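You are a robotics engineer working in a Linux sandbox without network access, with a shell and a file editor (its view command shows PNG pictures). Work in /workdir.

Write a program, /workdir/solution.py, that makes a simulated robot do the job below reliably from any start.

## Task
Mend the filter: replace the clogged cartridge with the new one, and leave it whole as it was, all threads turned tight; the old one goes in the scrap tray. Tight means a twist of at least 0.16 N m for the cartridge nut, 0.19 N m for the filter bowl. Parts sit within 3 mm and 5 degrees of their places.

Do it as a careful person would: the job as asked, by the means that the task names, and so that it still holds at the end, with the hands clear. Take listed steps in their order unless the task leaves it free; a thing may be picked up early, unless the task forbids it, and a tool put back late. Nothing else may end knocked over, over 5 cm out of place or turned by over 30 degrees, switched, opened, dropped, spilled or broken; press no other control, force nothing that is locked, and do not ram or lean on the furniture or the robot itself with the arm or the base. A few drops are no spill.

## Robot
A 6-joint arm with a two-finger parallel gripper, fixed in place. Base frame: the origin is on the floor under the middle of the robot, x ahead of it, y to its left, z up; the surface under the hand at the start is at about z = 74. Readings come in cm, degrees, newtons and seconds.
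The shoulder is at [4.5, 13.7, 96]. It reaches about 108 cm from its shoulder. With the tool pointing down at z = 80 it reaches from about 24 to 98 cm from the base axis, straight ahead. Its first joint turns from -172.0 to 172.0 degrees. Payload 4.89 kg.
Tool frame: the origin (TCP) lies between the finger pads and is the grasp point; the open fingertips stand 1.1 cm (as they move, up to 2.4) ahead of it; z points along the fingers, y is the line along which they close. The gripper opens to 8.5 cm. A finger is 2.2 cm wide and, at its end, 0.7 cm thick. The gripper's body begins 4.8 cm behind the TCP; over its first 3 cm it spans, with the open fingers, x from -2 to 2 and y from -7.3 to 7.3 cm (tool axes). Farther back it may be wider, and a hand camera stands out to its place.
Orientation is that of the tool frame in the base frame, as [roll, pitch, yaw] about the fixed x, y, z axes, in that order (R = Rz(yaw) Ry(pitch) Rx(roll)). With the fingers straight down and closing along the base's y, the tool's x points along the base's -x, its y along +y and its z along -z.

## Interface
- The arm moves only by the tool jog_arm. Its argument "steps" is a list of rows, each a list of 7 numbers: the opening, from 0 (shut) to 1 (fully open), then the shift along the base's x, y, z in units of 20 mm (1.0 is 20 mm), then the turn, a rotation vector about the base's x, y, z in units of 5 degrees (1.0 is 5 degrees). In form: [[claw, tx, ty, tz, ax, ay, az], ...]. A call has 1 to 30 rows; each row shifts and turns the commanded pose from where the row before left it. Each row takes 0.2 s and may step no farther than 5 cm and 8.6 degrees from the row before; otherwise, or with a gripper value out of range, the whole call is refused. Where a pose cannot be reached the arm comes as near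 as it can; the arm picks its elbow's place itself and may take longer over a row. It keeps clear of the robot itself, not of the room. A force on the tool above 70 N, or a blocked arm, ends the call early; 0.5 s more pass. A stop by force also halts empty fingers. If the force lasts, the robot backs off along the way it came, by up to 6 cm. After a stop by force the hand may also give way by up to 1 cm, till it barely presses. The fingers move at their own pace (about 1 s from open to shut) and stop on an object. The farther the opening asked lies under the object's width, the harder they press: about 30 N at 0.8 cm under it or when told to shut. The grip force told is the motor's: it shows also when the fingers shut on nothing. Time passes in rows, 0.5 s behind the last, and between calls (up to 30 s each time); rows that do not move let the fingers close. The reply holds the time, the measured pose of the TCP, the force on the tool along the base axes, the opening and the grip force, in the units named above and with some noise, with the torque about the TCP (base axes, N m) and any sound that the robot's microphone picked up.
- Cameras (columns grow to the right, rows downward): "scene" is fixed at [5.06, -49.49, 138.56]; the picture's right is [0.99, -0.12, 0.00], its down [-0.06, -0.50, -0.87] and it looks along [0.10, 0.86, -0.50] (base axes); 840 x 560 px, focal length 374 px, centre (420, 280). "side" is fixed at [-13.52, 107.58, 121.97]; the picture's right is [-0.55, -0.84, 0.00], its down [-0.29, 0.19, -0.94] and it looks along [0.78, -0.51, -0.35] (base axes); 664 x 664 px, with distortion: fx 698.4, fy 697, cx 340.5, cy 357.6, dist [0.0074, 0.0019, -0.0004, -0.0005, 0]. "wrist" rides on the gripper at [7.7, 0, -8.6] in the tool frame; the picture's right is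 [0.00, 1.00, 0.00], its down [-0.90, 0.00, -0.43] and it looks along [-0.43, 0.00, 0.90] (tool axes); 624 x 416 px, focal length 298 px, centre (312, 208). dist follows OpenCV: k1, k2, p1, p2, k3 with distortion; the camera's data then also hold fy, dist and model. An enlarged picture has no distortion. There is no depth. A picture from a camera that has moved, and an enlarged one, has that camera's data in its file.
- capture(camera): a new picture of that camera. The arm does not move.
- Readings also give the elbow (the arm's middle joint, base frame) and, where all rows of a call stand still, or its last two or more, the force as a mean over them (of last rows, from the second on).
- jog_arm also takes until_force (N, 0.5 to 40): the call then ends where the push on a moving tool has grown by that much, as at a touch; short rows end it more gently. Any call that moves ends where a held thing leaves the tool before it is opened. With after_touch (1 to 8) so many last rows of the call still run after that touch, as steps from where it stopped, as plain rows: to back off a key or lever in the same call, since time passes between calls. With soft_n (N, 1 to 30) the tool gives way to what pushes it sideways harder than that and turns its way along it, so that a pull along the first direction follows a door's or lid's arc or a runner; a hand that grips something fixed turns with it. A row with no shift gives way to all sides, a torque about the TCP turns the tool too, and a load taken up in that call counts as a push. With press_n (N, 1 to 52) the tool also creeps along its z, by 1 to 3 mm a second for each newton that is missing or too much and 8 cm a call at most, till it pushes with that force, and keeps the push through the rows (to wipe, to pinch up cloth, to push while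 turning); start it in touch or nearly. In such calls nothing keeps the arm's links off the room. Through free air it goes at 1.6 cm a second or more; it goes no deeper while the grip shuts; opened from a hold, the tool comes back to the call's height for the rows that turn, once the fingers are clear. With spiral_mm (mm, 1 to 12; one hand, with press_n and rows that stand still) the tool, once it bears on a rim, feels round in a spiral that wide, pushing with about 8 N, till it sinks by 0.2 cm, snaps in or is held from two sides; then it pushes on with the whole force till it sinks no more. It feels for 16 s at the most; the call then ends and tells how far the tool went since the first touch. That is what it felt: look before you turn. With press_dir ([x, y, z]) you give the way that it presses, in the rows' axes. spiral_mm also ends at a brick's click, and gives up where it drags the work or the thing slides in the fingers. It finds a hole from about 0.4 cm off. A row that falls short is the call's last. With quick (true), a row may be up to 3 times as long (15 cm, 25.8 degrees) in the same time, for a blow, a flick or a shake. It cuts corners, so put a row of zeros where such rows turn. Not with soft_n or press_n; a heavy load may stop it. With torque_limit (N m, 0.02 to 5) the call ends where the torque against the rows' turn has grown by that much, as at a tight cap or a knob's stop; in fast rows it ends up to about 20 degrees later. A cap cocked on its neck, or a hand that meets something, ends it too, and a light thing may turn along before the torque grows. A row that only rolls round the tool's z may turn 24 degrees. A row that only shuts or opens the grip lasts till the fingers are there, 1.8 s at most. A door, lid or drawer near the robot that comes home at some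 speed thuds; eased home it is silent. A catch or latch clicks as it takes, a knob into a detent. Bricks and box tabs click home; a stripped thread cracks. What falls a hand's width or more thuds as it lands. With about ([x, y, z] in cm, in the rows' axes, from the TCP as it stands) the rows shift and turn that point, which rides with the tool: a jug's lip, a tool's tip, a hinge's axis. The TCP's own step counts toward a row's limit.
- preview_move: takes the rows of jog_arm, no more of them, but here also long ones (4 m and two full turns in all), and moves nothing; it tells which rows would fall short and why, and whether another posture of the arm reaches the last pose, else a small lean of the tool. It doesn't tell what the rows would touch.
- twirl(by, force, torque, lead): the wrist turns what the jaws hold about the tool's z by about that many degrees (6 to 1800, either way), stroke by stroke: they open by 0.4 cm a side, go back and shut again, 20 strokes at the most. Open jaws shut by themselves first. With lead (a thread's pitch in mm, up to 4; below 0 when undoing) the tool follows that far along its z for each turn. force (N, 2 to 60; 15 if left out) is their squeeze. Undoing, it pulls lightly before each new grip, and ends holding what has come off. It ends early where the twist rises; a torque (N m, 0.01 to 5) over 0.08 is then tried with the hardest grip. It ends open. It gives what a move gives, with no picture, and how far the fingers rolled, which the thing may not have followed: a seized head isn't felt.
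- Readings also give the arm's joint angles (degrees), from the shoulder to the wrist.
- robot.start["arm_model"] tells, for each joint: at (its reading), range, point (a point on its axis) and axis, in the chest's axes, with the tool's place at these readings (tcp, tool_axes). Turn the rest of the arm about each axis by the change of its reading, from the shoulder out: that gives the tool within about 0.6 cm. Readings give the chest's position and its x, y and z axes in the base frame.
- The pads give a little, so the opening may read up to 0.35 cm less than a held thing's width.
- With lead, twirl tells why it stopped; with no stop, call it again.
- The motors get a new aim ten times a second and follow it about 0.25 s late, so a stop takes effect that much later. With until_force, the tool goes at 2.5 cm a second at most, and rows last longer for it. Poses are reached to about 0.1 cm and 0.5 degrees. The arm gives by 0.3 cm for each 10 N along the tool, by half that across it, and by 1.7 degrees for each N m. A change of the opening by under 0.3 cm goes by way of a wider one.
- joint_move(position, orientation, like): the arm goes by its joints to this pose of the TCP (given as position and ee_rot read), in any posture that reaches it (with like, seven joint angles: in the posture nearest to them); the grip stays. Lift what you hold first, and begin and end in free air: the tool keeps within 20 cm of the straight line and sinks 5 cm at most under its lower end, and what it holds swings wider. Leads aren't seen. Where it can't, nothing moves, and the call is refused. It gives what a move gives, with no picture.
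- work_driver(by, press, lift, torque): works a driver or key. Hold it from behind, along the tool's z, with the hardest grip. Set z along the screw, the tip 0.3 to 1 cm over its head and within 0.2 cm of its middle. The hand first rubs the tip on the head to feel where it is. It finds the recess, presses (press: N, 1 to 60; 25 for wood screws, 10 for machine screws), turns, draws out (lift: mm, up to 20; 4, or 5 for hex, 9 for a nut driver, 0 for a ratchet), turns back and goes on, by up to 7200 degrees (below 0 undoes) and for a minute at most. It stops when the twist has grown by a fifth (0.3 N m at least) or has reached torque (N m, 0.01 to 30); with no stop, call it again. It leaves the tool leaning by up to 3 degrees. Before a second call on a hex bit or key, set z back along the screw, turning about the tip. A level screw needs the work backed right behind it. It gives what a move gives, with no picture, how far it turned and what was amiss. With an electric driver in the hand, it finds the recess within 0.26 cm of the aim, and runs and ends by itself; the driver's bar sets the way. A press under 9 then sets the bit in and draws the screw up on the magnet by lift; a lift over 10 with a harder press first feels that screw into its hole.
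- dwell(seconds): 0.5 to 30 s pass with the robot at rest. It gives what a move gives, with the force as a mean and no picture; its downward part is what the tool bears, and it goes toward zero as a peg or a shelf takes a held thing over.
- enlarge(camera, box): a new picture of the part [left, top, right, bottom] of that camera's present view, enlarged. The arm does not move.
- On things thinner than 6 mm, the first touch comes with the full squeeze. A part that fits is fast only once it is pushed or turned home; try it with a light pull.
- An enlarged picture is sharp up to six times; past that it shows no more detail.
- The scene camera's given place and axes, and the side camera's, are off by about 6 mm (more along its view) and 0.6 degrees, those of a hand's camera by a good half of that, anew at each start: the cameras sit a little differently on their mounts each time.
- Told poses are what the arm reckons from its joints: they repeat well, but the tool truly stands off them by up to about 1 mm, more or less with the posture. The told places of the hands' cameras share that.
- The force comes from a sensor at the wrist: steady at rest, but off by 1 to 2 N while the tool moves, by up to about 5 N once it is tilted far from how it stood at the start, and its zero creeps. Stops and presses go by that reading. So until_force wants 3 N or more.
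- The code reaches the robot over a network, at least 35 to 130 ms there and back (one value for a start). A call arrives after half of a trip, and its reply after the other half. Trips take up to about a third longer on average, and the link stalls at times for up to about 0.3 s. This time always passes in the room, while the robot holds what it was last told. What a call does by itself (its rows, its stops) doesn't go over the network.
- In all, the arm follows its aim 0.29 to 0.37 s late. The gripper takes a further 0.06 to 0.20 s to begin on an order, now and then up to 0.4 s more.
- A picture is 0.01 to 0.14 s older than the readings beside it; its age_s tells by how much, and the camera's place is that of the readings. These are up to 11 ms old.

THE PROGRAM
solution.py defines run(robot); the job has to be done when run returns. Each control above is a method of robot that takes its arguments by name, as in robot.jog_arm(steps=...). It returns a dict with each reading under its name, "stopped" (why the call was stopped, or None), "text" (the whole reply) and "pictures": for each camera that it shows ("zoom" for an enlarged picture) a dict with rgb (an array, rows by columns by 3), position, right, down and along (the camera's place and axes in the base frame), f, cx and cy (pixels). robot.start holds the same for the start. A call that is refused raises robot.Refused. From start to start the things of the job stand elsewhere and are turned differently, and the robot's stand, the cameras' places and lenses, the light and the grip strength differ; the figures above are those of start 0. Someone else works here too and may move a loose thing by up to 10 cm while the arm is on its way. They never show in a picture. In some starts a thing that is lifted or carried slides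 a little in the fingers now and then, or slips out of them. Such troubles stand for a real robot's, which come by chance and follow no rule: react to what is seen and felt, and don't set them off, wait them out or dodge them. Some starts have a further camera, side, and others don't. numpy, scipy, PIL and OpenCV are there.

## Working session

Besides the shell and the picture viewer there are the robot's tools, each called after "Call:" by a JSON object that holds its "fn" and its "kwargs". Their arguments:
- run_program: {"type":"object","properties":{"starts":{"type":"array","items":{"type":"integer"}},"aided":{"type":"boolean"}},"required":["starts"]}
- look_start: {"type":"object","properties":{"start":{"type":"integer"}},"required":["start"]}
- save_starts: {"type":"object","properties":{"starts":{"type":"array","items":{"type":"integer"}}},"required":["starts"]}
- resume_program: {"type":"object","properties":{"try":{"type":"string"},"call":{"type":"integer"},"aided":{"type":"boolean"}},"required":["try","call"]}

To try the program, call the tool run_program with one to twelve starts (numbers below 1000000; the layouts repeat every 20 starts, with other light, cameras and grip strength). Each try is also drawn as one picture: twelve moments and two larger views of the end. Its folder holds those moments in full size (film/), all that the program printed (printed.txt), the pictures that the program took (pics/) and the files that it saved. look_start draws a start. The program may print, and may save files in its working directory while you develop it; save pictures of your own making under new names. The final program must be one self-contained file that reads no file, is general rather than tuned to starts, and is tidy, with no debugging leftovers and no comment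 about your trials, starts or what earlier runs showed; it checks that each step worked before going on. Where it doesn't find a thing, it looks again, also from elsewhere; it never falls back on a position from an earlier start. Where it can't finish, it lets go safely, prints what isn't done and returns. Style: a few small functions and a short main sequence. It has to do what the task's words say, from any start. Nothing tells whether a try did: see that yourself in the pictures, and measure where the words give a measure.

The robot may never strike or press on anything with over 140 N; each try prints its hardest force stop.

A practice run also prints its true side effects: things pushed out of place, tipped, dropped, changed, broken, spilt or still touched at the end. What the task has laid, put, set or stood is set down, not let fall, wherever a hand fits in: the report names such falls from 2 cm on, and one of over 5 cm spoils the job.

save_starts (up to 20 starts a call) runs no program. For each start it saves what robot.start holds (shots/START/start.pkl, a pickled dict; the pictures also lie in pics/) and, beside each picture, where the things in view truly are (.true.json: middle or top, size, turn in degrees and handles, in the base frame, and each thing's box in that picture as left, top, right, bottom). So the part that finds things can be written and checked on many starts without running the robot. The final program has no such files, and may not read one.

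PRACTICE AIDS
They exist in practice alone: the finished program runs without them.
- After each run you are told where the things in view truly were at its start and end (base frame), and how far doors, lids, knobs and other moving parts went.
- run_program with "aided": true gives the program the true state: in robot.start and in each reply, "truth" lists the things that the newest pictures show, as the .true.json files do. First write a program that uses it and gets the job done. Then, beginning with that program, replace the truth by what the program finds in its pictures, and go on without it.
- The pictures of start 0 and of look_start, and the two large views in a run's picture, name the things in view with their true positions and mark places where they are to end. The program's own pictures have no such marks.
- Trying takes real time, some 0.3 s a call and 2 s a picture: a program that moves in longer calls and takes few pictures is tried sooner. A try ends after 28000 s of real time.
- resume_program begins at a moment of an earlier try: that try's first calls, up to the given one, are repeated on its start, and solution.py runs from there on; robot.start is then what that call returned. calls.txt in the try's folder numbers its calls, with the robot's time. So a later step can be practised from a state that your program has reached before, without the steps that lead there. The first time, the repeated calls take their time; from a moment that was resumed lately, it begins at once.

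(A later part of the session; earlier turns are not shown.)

Call:
{"fn": "run_program", "kwargs": {"starts": [423,424,425,426,427,428,429,430,431,432,433,434]}}

```text
start 423: the program ran to its end; ended at 746 s after 344 calls; force stops 0; side effects: none; picture: runs/073_start423/film.png
truly, at the start (base frame, cm): new cartridge middle [69.4, 24.3, 76.7], turned -125.0 degrees; cartridge nut middle [66.5, 45.3, 83.8], turned -45.0 degrees; filter bowl middle [66.5, 45.3, 81.8], turned -45.0 degrees; clogged cartridge middle [66.5, 45.3, 80.1], turned -45.0 degrees; scrap top [55.9, 65.8, 74.4], turned -42.0 degrees
truly, at the end (base frame, cm): new cartridge middle [66.5, 45.3, 80.1], turned 80.0 degrees; cartridge nut middle [66.5, 45.3, 83.8], turned 45.0 degrees; filter bowl middle [66.5, 45.3, 81.8], turned -168.0 degrees; clogged cartridge middle [56.0, 65.9, 77.1], turned -22.0 degrees; scrap top [55.9, 65.8, 74.4], turned -42.0 degrees; scrap tray middle [55.9, 65.8, 75.7], turned -42.0 degrees

start 424: the program ran to its end; ended at 752 s after 339 calls; force stops 0; side effects: none; picture: runs/073_start424/film.png
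truly, at the start (base frame, cm): new cartridge middle [84.3, 40.1, 76.7], turned 127.0 degrees; cartridge nut middle [66.5, 45.3, 83.8], turned -45.0 degrees; filter bowl middle [66.5, 45.3, 81.8], turned -45.0 degrees; clogged cartridge middle [66.5, 45.3, 80.1], turned -45.0 degrees; scrap top [55.9, 65.8, 74.4], turned -42.0 degrees
truly, at the end (base frame, cm): new cartridge middle [66.5, 45.3, 80.1], turned -34.0 degrees; cartridge nut middle [66.5, 45.3, 83.8], turned 40.0 degrees; filter bowl middle [66.5, 45.3, 81.8], turned -165.0 degrees; clogged cartridge middle [56.1, 65.9, 77.1], turned -23.0 degrees; scrap top [55.9, 65.8, 74.4], turned -42.0 degrees; scrap tray middle [55.9, 65.8, 75.7], turned -42.0 degrees

start 425: the program ran to its end; ended at 767 s after 346 calls; force stops 0; side effects: none; picture: runs/073_start425/film.png
truly, at the start (base frame, cm): new cartridge middle [71.3, 35.8, 76.7], turned 94.0 degrees; cartridge nut middle [77.1, 41.7, 83.8], turned -45.0 degrees; filter bowl middle [77.1, 41.7, 81.8], turned -45.0 degrees; clogged cartridge middle [77.1, 41.7, 80.1], turned -45.0 degrees; scrap top [66.5, 62.2, 74.4], turned -42.0 degrees
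truly, at the end (base frame, cm): new cartridge middle [77.1, 41.7, 80.1], turned -94.0 degrees; cartridge nut middle [77.1, 41.7, 83.8], turned 50.0 degrees; filter bowl middle [77.1, 41.7, 81.8], turned -165.0 degrees; clogged cartridge middle [66.5, 62.4, 77.1], turned -23.0 degrees; scrap top [66.5, 62.2, 74.4], turned -42.0 degrees; scrap tray middle [66.5, 62.2, 75.7], turned -42.0 degrees

start 426: the program ran to its end; ended at 725 s after 345 calls; force stops 0; side effects: none; picture: runs/073_start426/film.png
truly, at the start (base frame, cm): new cartridge middle [78.2, 31.6, 76.7], turned 150.0 degrees; cartridge nut middle [70.0, 48.8, 83.8], turned -45.0 degrees; filter bowl middle [70.0, 48.8, 81.8], turned -45.0 degrees; clogged cartridge middle [70.0, 48.8, 80.1], turned -45.0 degrees
truly, at the end (base frame, cm): new cartridge middle [70.0, 48.8, 80.1], turned -14.0 degrees; cartridge nut middle [70.0, 48.8, 83.8], turned 42.0 degrees; filter bowl middle [70.0, 48.8, 81.8], turned -167.0 degrees; clogged cartridge middle [59.6, 69.5, 77.1], turned -26.0 degrees; scrap top [59.4, 69.3, 74.4], turned -42.0 degrees; scrap tray middle [59.4, 69.3, 75.7], turned -42.0 degrees

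start 427: the program ran to its end; ended at 736 s after 337 calls; force stops 0; side effects: none; picture: runs/073_start427/film.png
truly, at the start (base frame, cm): new cartridge middle [75.4, 30.3, 76.7], turned 71.0 degrees; cartridge nut middle [62.9, 41.7, 83.8], turned -45.0 degrees; filter bowl middle [62.9, 41.7, 81.8], turned -45.0 degrees; clogged cartridge middle [62.9, 41.7, 80.1], turned -45.0 degrees; scrap top [52.3, 62.2, 74.4], turned -42.0 degrees
truly, at the end (base frame, cm): new cartridge middle [62.9, 41.8, 80.1], turned -82.0 degrees; cartridge nut middle [62.9, 41.7, 83.8], turned 45.0 degrees; filter bowl middle [62.9, 41.7, 81.8], turned -164.0 degrees; clogged cartridge middle [52.4, 62.4, 77.1], turned -24.0 degrees; scrap top [52.3, 62.2, 74.4], turned -42.0 degrees; scrap tray middle [52.3, 62.2, 75.7], turned -42.0 degrees

start 428: the program ran to its end; ended at 723 s after 342 calls; force stops 0; side effects: none; picture: runs/073_start428/film.png
truly, at the start (base frame, cm): new cartridge middle [50.4, 42.6, 76.7], turned 165.0 degrees; cartridge nut middle [62.9, 34.7, 83.8], turned -45.0 degrees; filter bowl middle [62.9, 34.7, 81.8], turned -45.0 degrees; clogged cartridge middle [62.9, 34.7, 80.1], turned -45.0 degrees; scrap top [52.3, 55.2, 74.4], turned -42.0 degrees; scrap tray middle [52.3, 55.2, 75.7], turned -42.0 degrees
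truly, at the end (base frame, cm): new cartridge middle [63.0, 34.7, 80.1], turned -30.0 degrees; cartridge nut middle [62.9, 34.7, 83.8], turned 71.0 degrees; filter bowl middle [62.9, 34.7, 81.8], turned -164.0 degrees; clogged cartridge middle [52.5, 55.4, 77.1], turned -19.0 degrees; scrap top [52.3, 55.2, 74.4], turned -42.0 degrees; scrap tray middle [52.3, 55.2, 75.7], turned -42.0 degrees

start 429: the program ran to its end; ended at 722 s after 341 calls; force stops 0; side effects: none; picture: runs/073_start429/film.png
truly, at the start (base frame, cm): new cartridge middle [51.1, 36.7, 76.7], turned 43.0 degrees; cartridge nut middle [59.4, 45.3, 83.8], turned -45.0 degrees; filter bowl middle [59.4, 45.3, 81.8], turned -45.0 degrees; clogged cartridge middle [59.4, 45.3, 80.1], turned -45.0 degrees; scrap top [48.8, 65.8, 74.4], turned -42.0 degrees
truly, at the end (base frame, cm): new cartridge middle [59.5, 45.2, 80.1], turned -144.0 degrees; cartridge nut middle [59.4, 45.3, 83.8], turned 51.0 degrees; filter bowl middle [59.4, 45.3, 81.8], turned -169.0 degrees; clogged cartridge middle [48.8, 66.0, 77.1], turned -21.0 degrees; scrap top [48.8, 65.8, 74.4], turned -42.0 degrees; scrap tray middle [48.8, 65.8, 75.7], turned -42.0 degrees

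start 430: the program ran to its end; ended at 741 s after 343 calls; force stops 0; side effects: none; picture: runs/073_start430/film.png
truly, at the start (base frame, cm): new cartridge middle [48.7, 31.0, 76.7], turned 91.0 degrees; cartridge nut middle [55.9, 41.7, 83.8], turned -45.0 degrees; filter bowl middle [55.9, 41.7, 81.8], turned -45.0 degrees; clogged cartridge middle [55.9, 41.7, 80.1], turned -45.0 degrees; scrap top [45.3, 62.2, 74.4], turned -42.0 degrees
truly, at the end (base frame, cm): new cartridge middle [55.9, 41.7, 80.1], turned -35.0 degrees; cartridge nut middle [55.9, 41.7, 83.8], turned 44.0 degrees; filter bowl middle [55.9, 41.7, 81.8], turned -166.0 degrees; clogged cartridge middle [45.4, 62.5, 77.1], turned -20.0 degrees; scrap top [45.3, 62.2, 74.4], turned -42.0 degrees; scrap tray middle [45.3, 62.2, 75.7], turned -42.0 degrees

start 431: the program ran to its end; ended at 746 s after 339 calls; force stops 0; side effects: none; picture: runs/073_start431/film.png
truly, at the start (base frame, cm): new cartridge middle [54.7, 49.1, 76.7], turned -136.0 degrees; cartridge nut middle [66.5, 52.3, 83.8], turned -45.0 degrees; filter bowl middle [66.5, 52.3, 81.8], turned -45.0 degrees; clogged cartridge middle [66.5, 52.3, 80.1], turned -45.0 degrees; scrap top [55.9, 72.8, 74.4], turned -42.0 degrees
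truly, at the end (base frame, cm): new cartridge middle [66.5, 52.3, 80.1], turned 51.0 degrees; cartridge nut middle [66.5, 52.3, 83.8], turned 51.0 degrees; filter bowl middle [66.5, 52.3, 81.8], turned -168.0 degrees; clogged cartridge middle [56.1, 73.1, 77.1], turned -23.0 degrees; scrap top [55.9, 72.8, 74.4], turned -42.0 degrees; scrap tray middle [55.9, 72.8, 75.7], turned -42.0 degrees

start 432: the program ran to its end; ended at 770 s after 342 calls; force stops 0; side effects: none; picture: runs/073_start432/film.png
truly, at the start (base frame, cm): new cartridge middle [55.5, 34.4, 76.7], turned -179.0 degrees; cartridge nut middle [70.0, 34.6, 83.8], turned -45.0 degrees; filter bowl middle [70.0, 34.6, 81.8], turned -45.0 degrees; clogged cartridge middle [70.0, 34.6, 80.1], turned -45.0 degrees; scrap top [59.4, 55.2, 74.4], turned -42.0 degrees
truly, at the end (base frame, cm): new cartridge middle [70.0, 34.7, 80.1], turned -56.0 degrees; cartridge nut middle [70.0, 34.6, 83.8], turned 51.0 degrees; filter bowl middle [70.0, 34.6, 81.8], turned -168.0 degrees; clogged cartridge middle [59.7, 55.3, 77.1], turned -20.0 degrees; scrap top [59.4, 55.2, 74.4], turned -42.0 degrees; scrap tray middle [59.4, 55.2, 75.7], turned -42.0 degrees

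start 433: the program ran to its end; ended at 754 s after 342 calls; force stops 0; side effects: none; picture: runs/073_start433/film.png
truly, at the start (base frame, cm): new cartridge middle [62.2, 56.2, 76.7], turned -36.0 degrees; cartridge nut middle [55.9, 48.8, 83.8], turned -45.0 degrees; filter bowl middle [55.9, 48.8, 81.8], turned -45.0 degrees; clogged cartridge middle [55.9, 48.8, 80.1], turned -45.0 degrees; scrap top [45.3, 69.3, 74.4], turned -42.0 degrees
truly, at the end (base frame, cm): new cartridge middle [55.9, 48.8, 80.1], turned 143.0 degrees; cartridge nut middle [55.9, 48.8, 83.8], turned 51.0 degrees; filter bowl middle [55.9, 48.8, 81.8], turned -166.0 degrees; clogged cartridge middle [45.3, 69.4, 77.1], turned -21.0 degrees; scrap top [45.3, 69.3, 74.4], turned -42.0 degrees; scrap tray middle [45.3, 69.3, 75.7], turned -42.0 degrees

start 434: the program ran to its end; ended at 754 s after 342 calls; force stops 0; side effects: none; picture: runs/073_start434/film.png
truly, at the start (base frame, cm): new cartridge middle [82.9, 26.2, 76.7], turned -5.0 degrees; cartridge nut middle [70.0, 41.7, 83.8], turned -45.0 degrees; filter bowl middle [70.0, 41.7, 81.8], turned -45.0 degrees; clogged cartridge middle [70.0, 41.7, 80.1], turned -45.0 degrees; scrap top [59.4, 62.2, 74.4], turned -42.0 degrees; scrap tray middle [59.4, 62.2, 75.7], turned -42.0 degrees
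truly, at the end (base frame, cm): new cartridge middle [70.0, 41.7, 80.1], turned -162.0 degrees; cartridge nut middle [70.0, 41.7, 83.8], turned 56.0 degrees; filter bowl middle [70.0, 41.7, 81.8], turned -167.0 degrees; clogged cartridge middle [59.6, 62.5, 77.1], turned -23.0 degrees; scrap top [59.4, 62.2, 74.4], turned -42.0 degrees; scrap tray middle [59.4, 62.2, 75.7], turned -42.0 degrees
```

Call:
{"fn": "run_program", "kwargs": {"starts": [81235,140576,203917,318458,427799,512340,634561,701982,845623,903444,955105,999986]}}

```text
start 81235: the program ran to its end; ended at 790 s after 373 calls; force stops 0; side effects: none; picture: runs/074_start81235/film.png
truly, at the start (base frame, cm): new cartridge middle [66.0, 26.4, 76.7], turned 81.0 degrees; cartridge nut middle [55.9, 48.8, 83.8], turned -45.0 degrees; filter bowl middle [55.9, 48.8, 81.8], turned -45.0 degrees; clogged cartridge middle [55.9, 48.8, 80.1], turned -45.0 degrees; scrap top [45.3, 69.3, 74.4], turned -42.0 degrees
truly, at the end (base frame, cm): new cartridge middle [55.8, 48.8, 80.1], turned -70.0 degrees; cartridge nut middle [55.9, 48.8, 83.8], turned 94.0 degrees; filter bowl middle [55.9, 48.8, 81.8], turned -170.0 degrees; clogged cartridge middle [45.3, 69.5, 77.1], turned -21.0 degrees; scrap top [45.3, 69.3, 74.4], turned -42.0 degrees; scrap tray middle [45.3, 69.3, 75.7], turned -42.0 degrees
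cartridge nut: it slipped out of the fingers

start 140576: the program ran to its end; ended at 1279 s after 549 calls; force stops 0; side effects: none; picture: runs/074_start140576/film.png
truly, at the start (base frame, cm): new cartridge middle [55.8, 30.2, 76.7], turned -74.0 degrees; cartridge nut middle [55.8, 41.7, 83.8], turned -45.0 degrees; filter bowl middle [55.8, 41.7, 81.8], turned -45.0 degrees; clogged cartridge middle [55.8, 41.7, 80.1], turned -45.0 degrees
truly, at the end (base frame, cm): new cartridge middle [55.8, 41.8, 80.1], turned 72.0 degrees; cartridge nut middle [55.8, 41.7, 83.8], turned 30.0 degrees; filter bowl middle [55.8, 41.7, 81.8], turned -156.0 degrees; clogged cartridge middle [45.3, 62.5, 77.1], turned -20.0 degrees; scrap top [45.2, 62.2, 74.4], turned -42.0 degrees; scrap tray middle [45.2, 62.2, 75.7], turned -42.0 degrees
cartridge nut: it slipped out of the fingers
cartridge nut: it slipped out of the fingers
cartridge nut: it is not where it was seen
cartridge nut: it stood on its head
cartridge nut: it slipped out of the fingers
cartridge nut: it stood on its head
cartridge nut: it lay on its side

start 203917: the program ran to its end; ended at 744 s after 350 calls; force stops 0; side effects: none; picture: runs/074_start203917/film.png
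truly, at the start (base frame, cm): new cartridge middle [53.9, 35.6, 76.7], turned 38.0 degrees; cartridge nut middle [66.5, 45.3, 83.8], turned -45.0 degrees; filter bowl middle [66.5, 45.3, 81.8], turned -45.0 degrees; clogged cartridge middle [66.5, 45.3, 80.1], turned -45.0 degrees
truly, at the end (base frame, cm): new cartridge middle [66.5, 45.3, 80.1], turned -140.0 degrees; cartridge nut middle [66.5, 45.3, 83.8], turned 47.0 degrees; filter bowl middle [66.5, 45.3, 81.8], turned -160.0 degrees; clogged cartridge middle [56.4, 66.2, 77.1], turned -23.0 degrees; scrap top [55.9, 65.8, 74.4], turned -42.0 degrees; scrap tray middle [55.9, 65.8, 75.7], turned -42.0 degrees

start 318458: the program ran to its end; ended at 753 s after 338 calls; force stops 0; side effects: none; picture: runs/074_start318458/film.png
truly, at the start (base frame, cm): new cartridge middle [71.1, 23.9, 76.7], turned -98.0 degrees; cartridge nut middle [59.4, 45.3, 83.8], turned -45.0 degrees; filter bowl middle [59.4, 45.3, 81.8], turned -45.0 degrees; clogged cartridge middle [59.4, 45.3, 80.1], turned -45.0 degrees; scrap top [48.8, 65.8, 74.4], turned -42.0 degrees
truly, at the end (base frame, cm): new cartridge middle [59.4, 45.3, 80.1], turned 110.0 degrees; cartridge nut middle [59.4, 45.3, 83.8], turned 40.0 degrees; filter bowl middle [59.4, 45.3, 81.8], turned -165.0 degrees; clogged cartridge middle [48.9, 65.9, 77.1], turned -21.0 degrees; scrap top [48.8, 65.8, 74.4], turned -42.0 degrees; scrap tray middle [48.8, 65.8, 75.7], turned -42.0 degrees

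start 427799: the program ran to its end; ended at 759 s after 337 calls; force stops 0; side effects: none; picture: runs/074_start427799/film.png
truly, at the start (base frame, cm): new cartridge middle [73.1, 40.5, 76.7], turned 40.0 degrees; cartridge nut middle [66.4, 52.4, 83.8], turned -45.0 degrees; filter bowl middle [66.4, 52.4, 81.8], turned -45.0 degrees; clogged cartridge middle [66.4, 52.4, 80.1], turned -45.0 degrees; scrap top [55.8, 72.9, 74.4], turned -42.0 degrees
truly, at the end (base frame, cm): new cartridge middle [66.5, 52.4, 80.1], turned -120.0 degrees; cartridge nut middle [66.4, 52.4, 83.8], turned 52.0 degrees; filter bowl middle [66.4, 52.4, 81.8], turned -170.0 degrees; clogged cartridge middle [56.0, 73.2, 77.1], turned -23.0 degrees; scrap top [55.8, 72.9, 74.4], turned -42.0 degrees; scrap tray middle [55.8, 72.9, 75.7], turned -42.0 degrees

start 512340: the program ran to its end; ended at 1063 s after 474 calls; force stops 0; side effects: none; picture: runs/074_start512340/film.png
truly, at the start (base frame, cm): new cartridge middle [59.7, 44.3, 76.7], turned 164.0 degrees; cartridge nut middle [62.9, 55.9, 83.8], turned -45.0 degrees; filter bowl middle [62.9, 55.9, 81.8], turned -45.0 degrees; clogged cartridge middle [62.9, 55.9, 80.1], turned -45.0 degrees
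truly, at the end (base frame, cm): new cartridge middle [62.9, 55.9, 80.1], turned -20.0 degrees; cartridge nut middle [62.9, 55.9, 83.8], turned 96.0 degrees; filter bowl middle [62.9, 55.9, 81.8], turned -173.0 degrees; clogged cartridge middle [52.7, 76.6, 77.1], turned -21.0 degrees; scrap top [52.3, 76.4, 74.4], turned -42.0 degrees; scrap tray middle [52.3, 76.4, 75.7], turned -42.0 degrees
cartridge nut: it slipped out of the fingers
cartridge nut: it lay on its side
cartridge nut: it stood on its head
cartridge nut: it lay on its side

start 634561: the program ran to its end; ended at 873 s after 414 calls; force stops 0; side effects: none; picture: runs/074_start634561/film.png
truly, at the start (base frame, cm): new cartridge middle [79.4, 37.8, 76.7], turned 1.0 degrees; cartridge nut middle [62.9, 41.7, 83.8], turned -45.0 degrees; filter bowl middle [62.9, 41.7, 81.8], turned -45.0 degrees; clogged cartridge middle [62.9, 41.7, 80.1], turned -45.0 degrees; scrap top [52.3, 62.2, 74.4], turned -42.0 degrees
truly, at the end (base frame, cm): new cartridge middle [63.0, 41.7, 80.1], turned 158.0 degrees; cartridge nut middle [62.9, 41.7, 83.8], turned 75.0 degrees; filter bowl middle [62.9, 41.7, 81.8], turned -162.0 degrees; clogged cartridge middle [52.6, 62.4, 77.1], turned -21.0 degrees; scrap top [52.3, 62.2, 74.4], turned -42.0 degrees; scrap tray middle [52.3, 62.2, 75.7], turned -42.0 degrees
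new cartridge: it slipped out of the fingers
cartridge nut: it did not go on

start 701982: the program ran to its end; ended at 776 s after 348 calls; force stops 0; side effects: none; picture: runs/074_start701982/film.png
truly, at the start (base frame, cm): new cartridge middle [89.3, 33.8, 76.7], turned 28.0 degrees; cartridge nut middle [70.0, 41.7, 83.8], turned -45.0 degrees; filter bowl middle [70.0, 41.7, 81.8], turned -45.0 degrees; clogged cartridge middle [70.0, 41.7, 80.1], turned -45.0 degrees; scrap top [59.4, 62.2, 74.4], turned -42.0 degrees
truly, at the end (base frame, cm): new cartridge middle [70.0, 41.7, 80.1], turned -133.0 degrees; cartridge nut middle [70.0, 41.7, 83.8], turned 43.0 degrees; filter bowl middle [70.0, 41.7, 81.8], turned -165.0 degrees; clogged cartridge middle [59.5, 62.5, 77.1], turned -22.0 degrees; scrap top [59.4, 62.2, 74.4], turned -42.0 degrees; scrap tray middle [59.4, 62.2, 75.7], turned -42.0 degrees

start 845623: the program ran to its end; ended at 783 s after 343 calls; force stops 0; side effects: none; picture: runs/074_start845623/film.png
truly, at the start (base frame, cm): new cartridge middle [69.4, 24.3, 76.7], turned -125.0 degrees; cartridge nut middle [66.5, 45.3, 83.8], turned -45.0 degrees; filter bowl middle [66.5, 45.3, 81.8], turned -45.0 degrees; clogged cartridge middle [66.5, 45.3, 80.1], turned -45.0 degrees; scrap top [55.9, 65.8, 74.4], turned -42.0 degrees
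truly, at the end (base frame, cm): new cartridge middle [66.5, 45.3, 80.1], turned 80.0 degrees; cartridge nut middle [66.5, 45.3, 83.8], turned 32.0 degrees; filter bowl middle [66.5, 45.3, 81.8], turned -174.0 degrees; clogged cartridge middle [56.0, 66.0, 77.1], turned -23.0 degrees; scrap top [55.9, 65.8, 74.4], turned -42.0 degrees; scrap tray middle [55.9, 65.8, 75.7], turned -42.0 degrees
filter bowl: it is not where it was seen

start 903444: the program ran to its end; ended at 741 s after 343 calls; force stops 0; side effects: none; picture: runs/074_start903444/film.png
truly, at the start (base frame, cm): new cartridge middle [84.3, 40.1, 76.7], turned 127.0 degrees; cartridge nut middle [66.5, 45.3, 83.8], turned -45.0 degrees; filter bowl middle [66.5, 45.3, 81.8], turned -45.0 degrees; clogged cartridge middle [66.5, 45.3, 80.1], turned -45.0 degrees; scrap top [55.9, 65.8, 74.4], turned -42.0 degrees
truly, at the end (base frame, cm): new cartridge middle [66.5, 45.3, 80.1], turned -34.0 degrees; cartridge nut middle [66.5, 45.3, 83.8], turned 43.0 degrees; filter bowl middle [66.5, 45.3, 81.8], turned -168.0 degrees; clogged cartridge middle [56.0, 66.1, 77.1], turned -23.0 degrees; scrap top [55.9, 65.8, 74.4], turned -42.0 degrees; scrap tray middle [55.9, 65.8, 75.7], turned -42.0 degrees

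start 955105: the program ran to its end; ended at 772 s after 359 calls; force stops 0; side effects: none; picture: runs/074_start955105/film.png
truly, at the start (base frame, cm): new cartridge middle [71.3, 35.8, 76.7], turned 94.0 degrees; cartridge nut middle [77.1, 41.7, 83.8], turned -45.0 degrees; filter bowl middle [77.1, 41.7, 81.8], turned -45.0 degrees; clogged cartridge middle [77.1, 41.7, 80.1], turned -45.0 degrees; scrap top [66.5, 62.2, 74.4], turned -42.0 degrees
truly, at the end (base frame, cm): new cartridge middle [77.1, 41.7, 80.1], turned -73.0 degrees; cartridge nut middle [77.1, 41.7, 83.8], turned 51.0 degrees; filter bowl middle [77.1, 41.7, 81.8], turned -165.0 degrees; clogged cartridge middle [66.9, 62.4, 77.1], turned -23.0 degrees; scrap top [66.5, 62.2, 74.4], turned -42.0 degrees; scrap tray middle [66.5, 62.2, 75.7], turned -42.0 degrees
new cartridge: it was hemmed in

start 999986: the program ran to its end; ended at 832 s after 377 calls; force stops 0; side effects: none; picture: runs/074_start999986/film.png
truly, at the start (base frame, cm): new cartridge middle [78.2, 31.6, 76.7], turned 150.0 degrees; cartridge nut middle [70.0, 48.8, 83.8], turned -45.0 degrees; filter bowl middle [70.0, 48.8, 81.8], turned -45.0 degrees; clogged cartridge middle [70.0, 48.8, 80.1], turned -45.0 degrees; scrap top [59.4, 69.3, 74.4], turned -42.0 degrees
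truly, at the end (base frame, cm): new cartridge middle [70.0, 48.8, 80.1], turned 45.0 degrees; cartridge nut middle [70.0, 48.8, 83.8], turned 44.0 degrees; filter bowl middle [70.0, 48.8, 81.8], turned -170.0 degrees; clogged cartridge middle [59.5, 69.6, 77.1], turned -24.0 degrees; scrap top [59.4, 69.3, 74.4], turned -42.0 degrees; scrap tray middle [59.4, 69.3, 75.7], turned -42.0 degrees
new cartridge: it slipped out of the fingers
new cartridge, on the filter: the fingers did not close on it
```

```bash
cd /workdir && for s in 81235 140576 512340 634561 999986; do echo $s: $(grep dwell runs/074_start$s/calls.txt | tr '\n' ';'); done; awk 'NR>=90 && NR<=440 {printf "%s:%s:%s ", $1,int($2),substr($4,1,1)} NR%25==0 && NR>=90 && NR<=440 {print ""}' runs/074_start140576/calls.txt
```

```text
81235: 152 273.6 s dwell;
140576: 152 285.8 s dwell;171 331.1 s dwell;257 559.4 s dwell;
512340:
634561: 198 359.6 s dwell;
999986: 195 372.5 s dwell;
90:171:j 91:173:j 92:174:j 93:178:j 94:179:j 95:179:j 96:181:j 97:182:j 98:185:j 99:186:j 100:188:j 
101:190:j 102:194:j 103:195:j 104:196:j 105:198:j 106:199:j 107:202:j 108:203:j 109:205:j 110:206:j 111:209:j 112:210:j 113:211:j 114:213:j 115:214:j 116:217:j 117:218:j 118:220:j 119:222:j 120:226:j 121:227:j 122:227:j 123:230:j 124:231:j 125:234:j 
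126:235:j 127:237:j 128:237:j 129:242:j 130:243:j 131:243:j 132:245:j 133:246:j 134:249:j 135:250:j 136:252:j 137:253:j 138:257:j 139:258:j 140:259:j 141:260:j 142:261:j 143:265:j 144:266:j 145:267:j 146:268:j 147:272:j 148:273:j 149:274:j 150:279:j 
151:282:j 152:285:d 153:287:j 154:289:j 155:292:j 156:292:c 157:294:j 158:294:c 159:303:j 160:303:c 161:306:j 162:306:c 163:309:j 164:310:j 165:311:j 166:318:j 167:319:j 168:322:j 169:324:j 170:327:j 171:331:d 172:333:j 173:334:j 174:338:j 175:338:c 
176:341:j 177:341:c 178:353:j 179:353:c 180:359:j 181:359:c 182:362:j 183:366:j 184:366:c 185:369:j 186:369:c 187:381:j 188:381:c 189:387:j 190:387:c 191:388:j 192:390:j 193:392:j 194:393:j 195:395:j 196:399:j 197:401:j 198:402:j 199:403:j 200:404:j 
201:410:j 202:411:j 203:413:j 204:418:j 205:420:j 206:420:c 207:424:j 208:425:j 209:427:j 210:433:j 211:435:j 212:437:j 213:443:j 214:449:j 215:451:j 216:453:j 217:454:j 218:455:j 219:456:j 220:460:j 221:462:j 222:464:j 223:466:j 224:468:j 225:472:j 
226:472:c 227:475:j 228:475:c 229:491:j 230:491:c 231:497:j 232:497:c 233:498:j 234:500:j 235:501:j 236:503:j 237:504:j 238:509:j 239:510:j 240:512:j 241:513:j 242:514:j 243:520:j 244:521:j 245:523:j 246:528:j 247:530:j 248:530:c 249:535:j 250:535:j 
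251:537:j 252:543:j 253:545:j 254:547:j 255:552:j 256:555:j 257:559:d 258:561:j 259:562:j 260:565:j 261:565:c 262:567:j 263:567:c 264:579:j 265:579:c 266:584:j 267:584:c 268:586:j 269:587:j 270:589:j 271:591:j 272:592:j 273:596:j 274:598:j 275:599:j 
276:600:j 277:602:j 278:607:j 279:608:j 280:610:j 281:613:j 282:615:j 283:615:c 284:618:j 285:619:j 286:620:j 287:626:j 288:628:j 289:630:j 290:632:j 291:639:j 292:640:j 293:642:j 294:643:j 295:645:j 296:646:j 297:650:j 298:657:j 299:659:j 300:660:j 
301:662:j 302:665:j 303:665:c 304:668:j 305:668:c 306:681:j 307:681:c 308:684:j 309:685:c 310:688:j 311:689:j 312:691:j 313:697:j 314:698:j 315:701:j 316:706:j 317:712:j 318:713:j 319:716:j 320:717:j 321:718:j 322:720:j 323:724:j 324:730:j 325:732:j 
326:734:j 327:735:j 328:739:j 329:739:c 330:742:j 331:742:c 332:751:j 333:751:c 334:758:j 335:758:c 336:769:j 337:769:c 338:775:j 339:775:c 340:776:j 341:778:j 342:779:j 343:781:j 344:782:j 345:786:j 346:788:j 347:789:j 348:790:j 349:792:j 350:796:j 
351:797:j 352:800:j 353:802:j 354:804:j 355:806:j 356:807:j 357:812:j 358:813:j 359:816:j 360:819:j 361:824:j 362:829:j 363:830:j 364:833:j 365:834:j 366:835:j 367:836:c 368:840:j 369:840:c 370:844:j 371:845:j 372:846:j 373:847:j 374:851:j 375:853:j 
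376:855:j 377:858:j 378:858:c 379:859:j 380:864:j 381:869:j 382:870:j 383:872:j 384:873:j 385:875:j 386:877:j 387:877:c 388:878:j 389:878:c 390:882:j 391:882:c 392:891:j 393:891:c 394:896:j 395:896:c 396:897:j 397:899:j 398:901:j 399:903:j 400:904:j 
401:908:j 402:910:j 403:913:j 404:917:j 405:924:j 406:927:j 407:929:j 408:930:j 409:932:j 410:936:j 411:937:j 412:938:j 413:943:j 414:945:j 415:945:c 416:953:j 417:953:c 418:959:j 419:959:c 420:961:j 421:962:j 422:964:j 423:966:j 424:967:j 425:971:j 
426:973:j 427:975:j 428:981:j 429:982:j 430:986:j 431:987:j 432:993:j 433:994:j 434:995:j 435:997:j 436:998:j 437:1001:j 438:1002:j 439:1004:j 440:1005:j 
```

```bash
cd /workdir && cmp solution.py dev/final.py && for d in runs/058_* runs/070_* runs/072_* runs/073_* runs/074_*; do cmp -s $d/solution.py solution.py && echo $d; done | wc -l; echo slips; grep -c "slipped" runs/0{58,70,72,73,74}_*/printed.txt | grep -v ':0'; echo reseat; grep -l -E "did not go on|not down on its seat" runs/0{58,70,72,73,74}_*/printed.txt; echo stopped; grep -l -E "Stopped|Withdrawing" runs/0{58,70,72,73,74}_*/printed.txt; grep -n -E "open\(['\"]|truth|imwrite|pickle|json" solution.py
```

```text
60
slips
runs/058_start393/printed.txt:1
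runs/072_start414/printed.txt:1
runs/072_start418/printed.txt:1
runs/074_start140576/printed.txt:3
runs/074_start512340/printed.txt:1
runs/074_start634561/printed.txt:1
runs/074_start81235/printed.txt:1
runs/074_start999986/printed.txt:1
reseat
runs/058_start390/printed.txt
runs/058_start398/printed.txt
runs/074_start634561/printed.txt
stopped
```

View /workdir/runs/074_start140576/film.png

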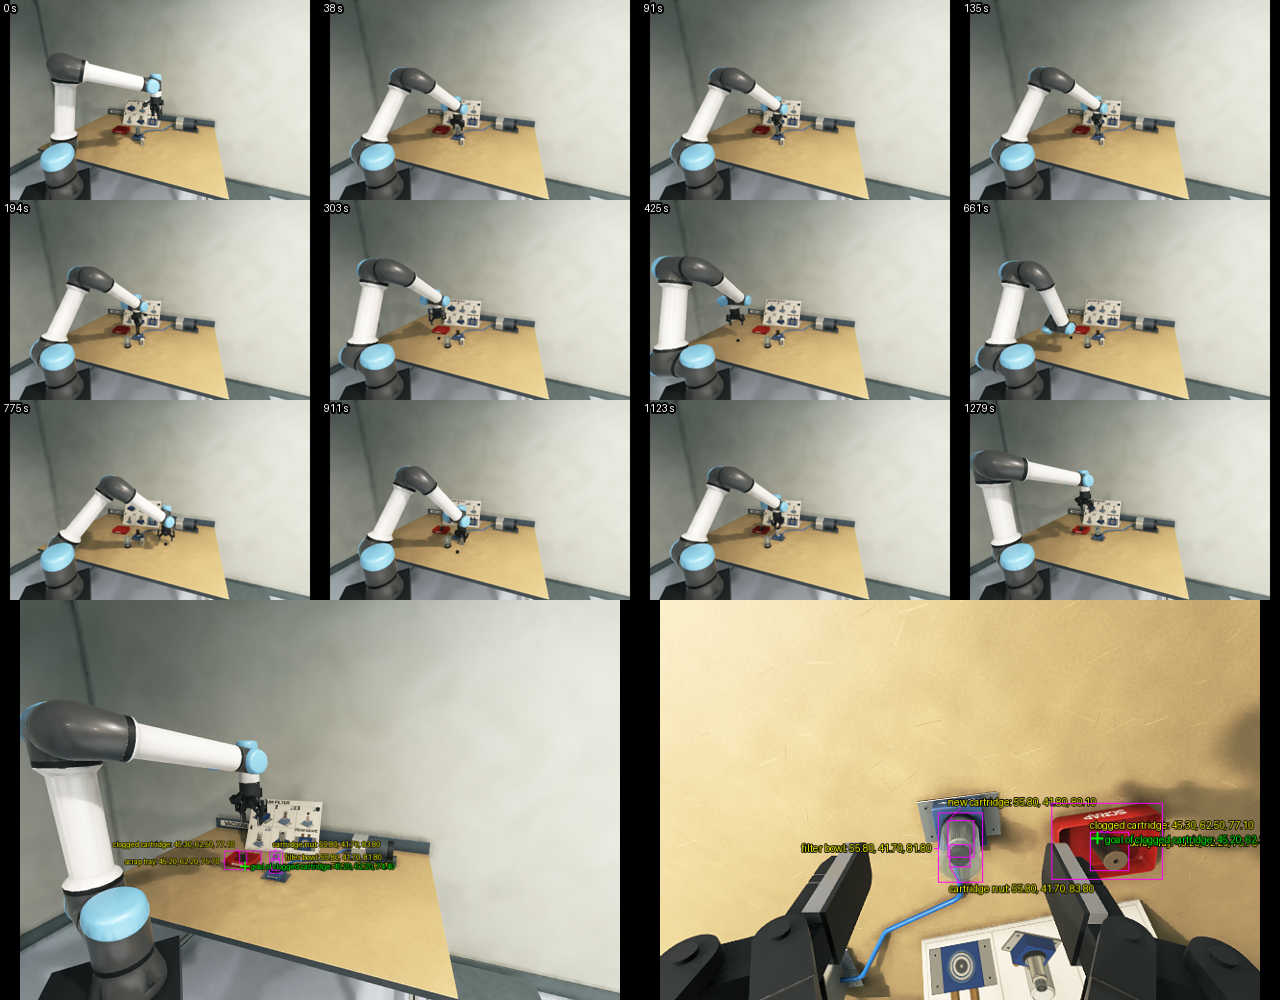

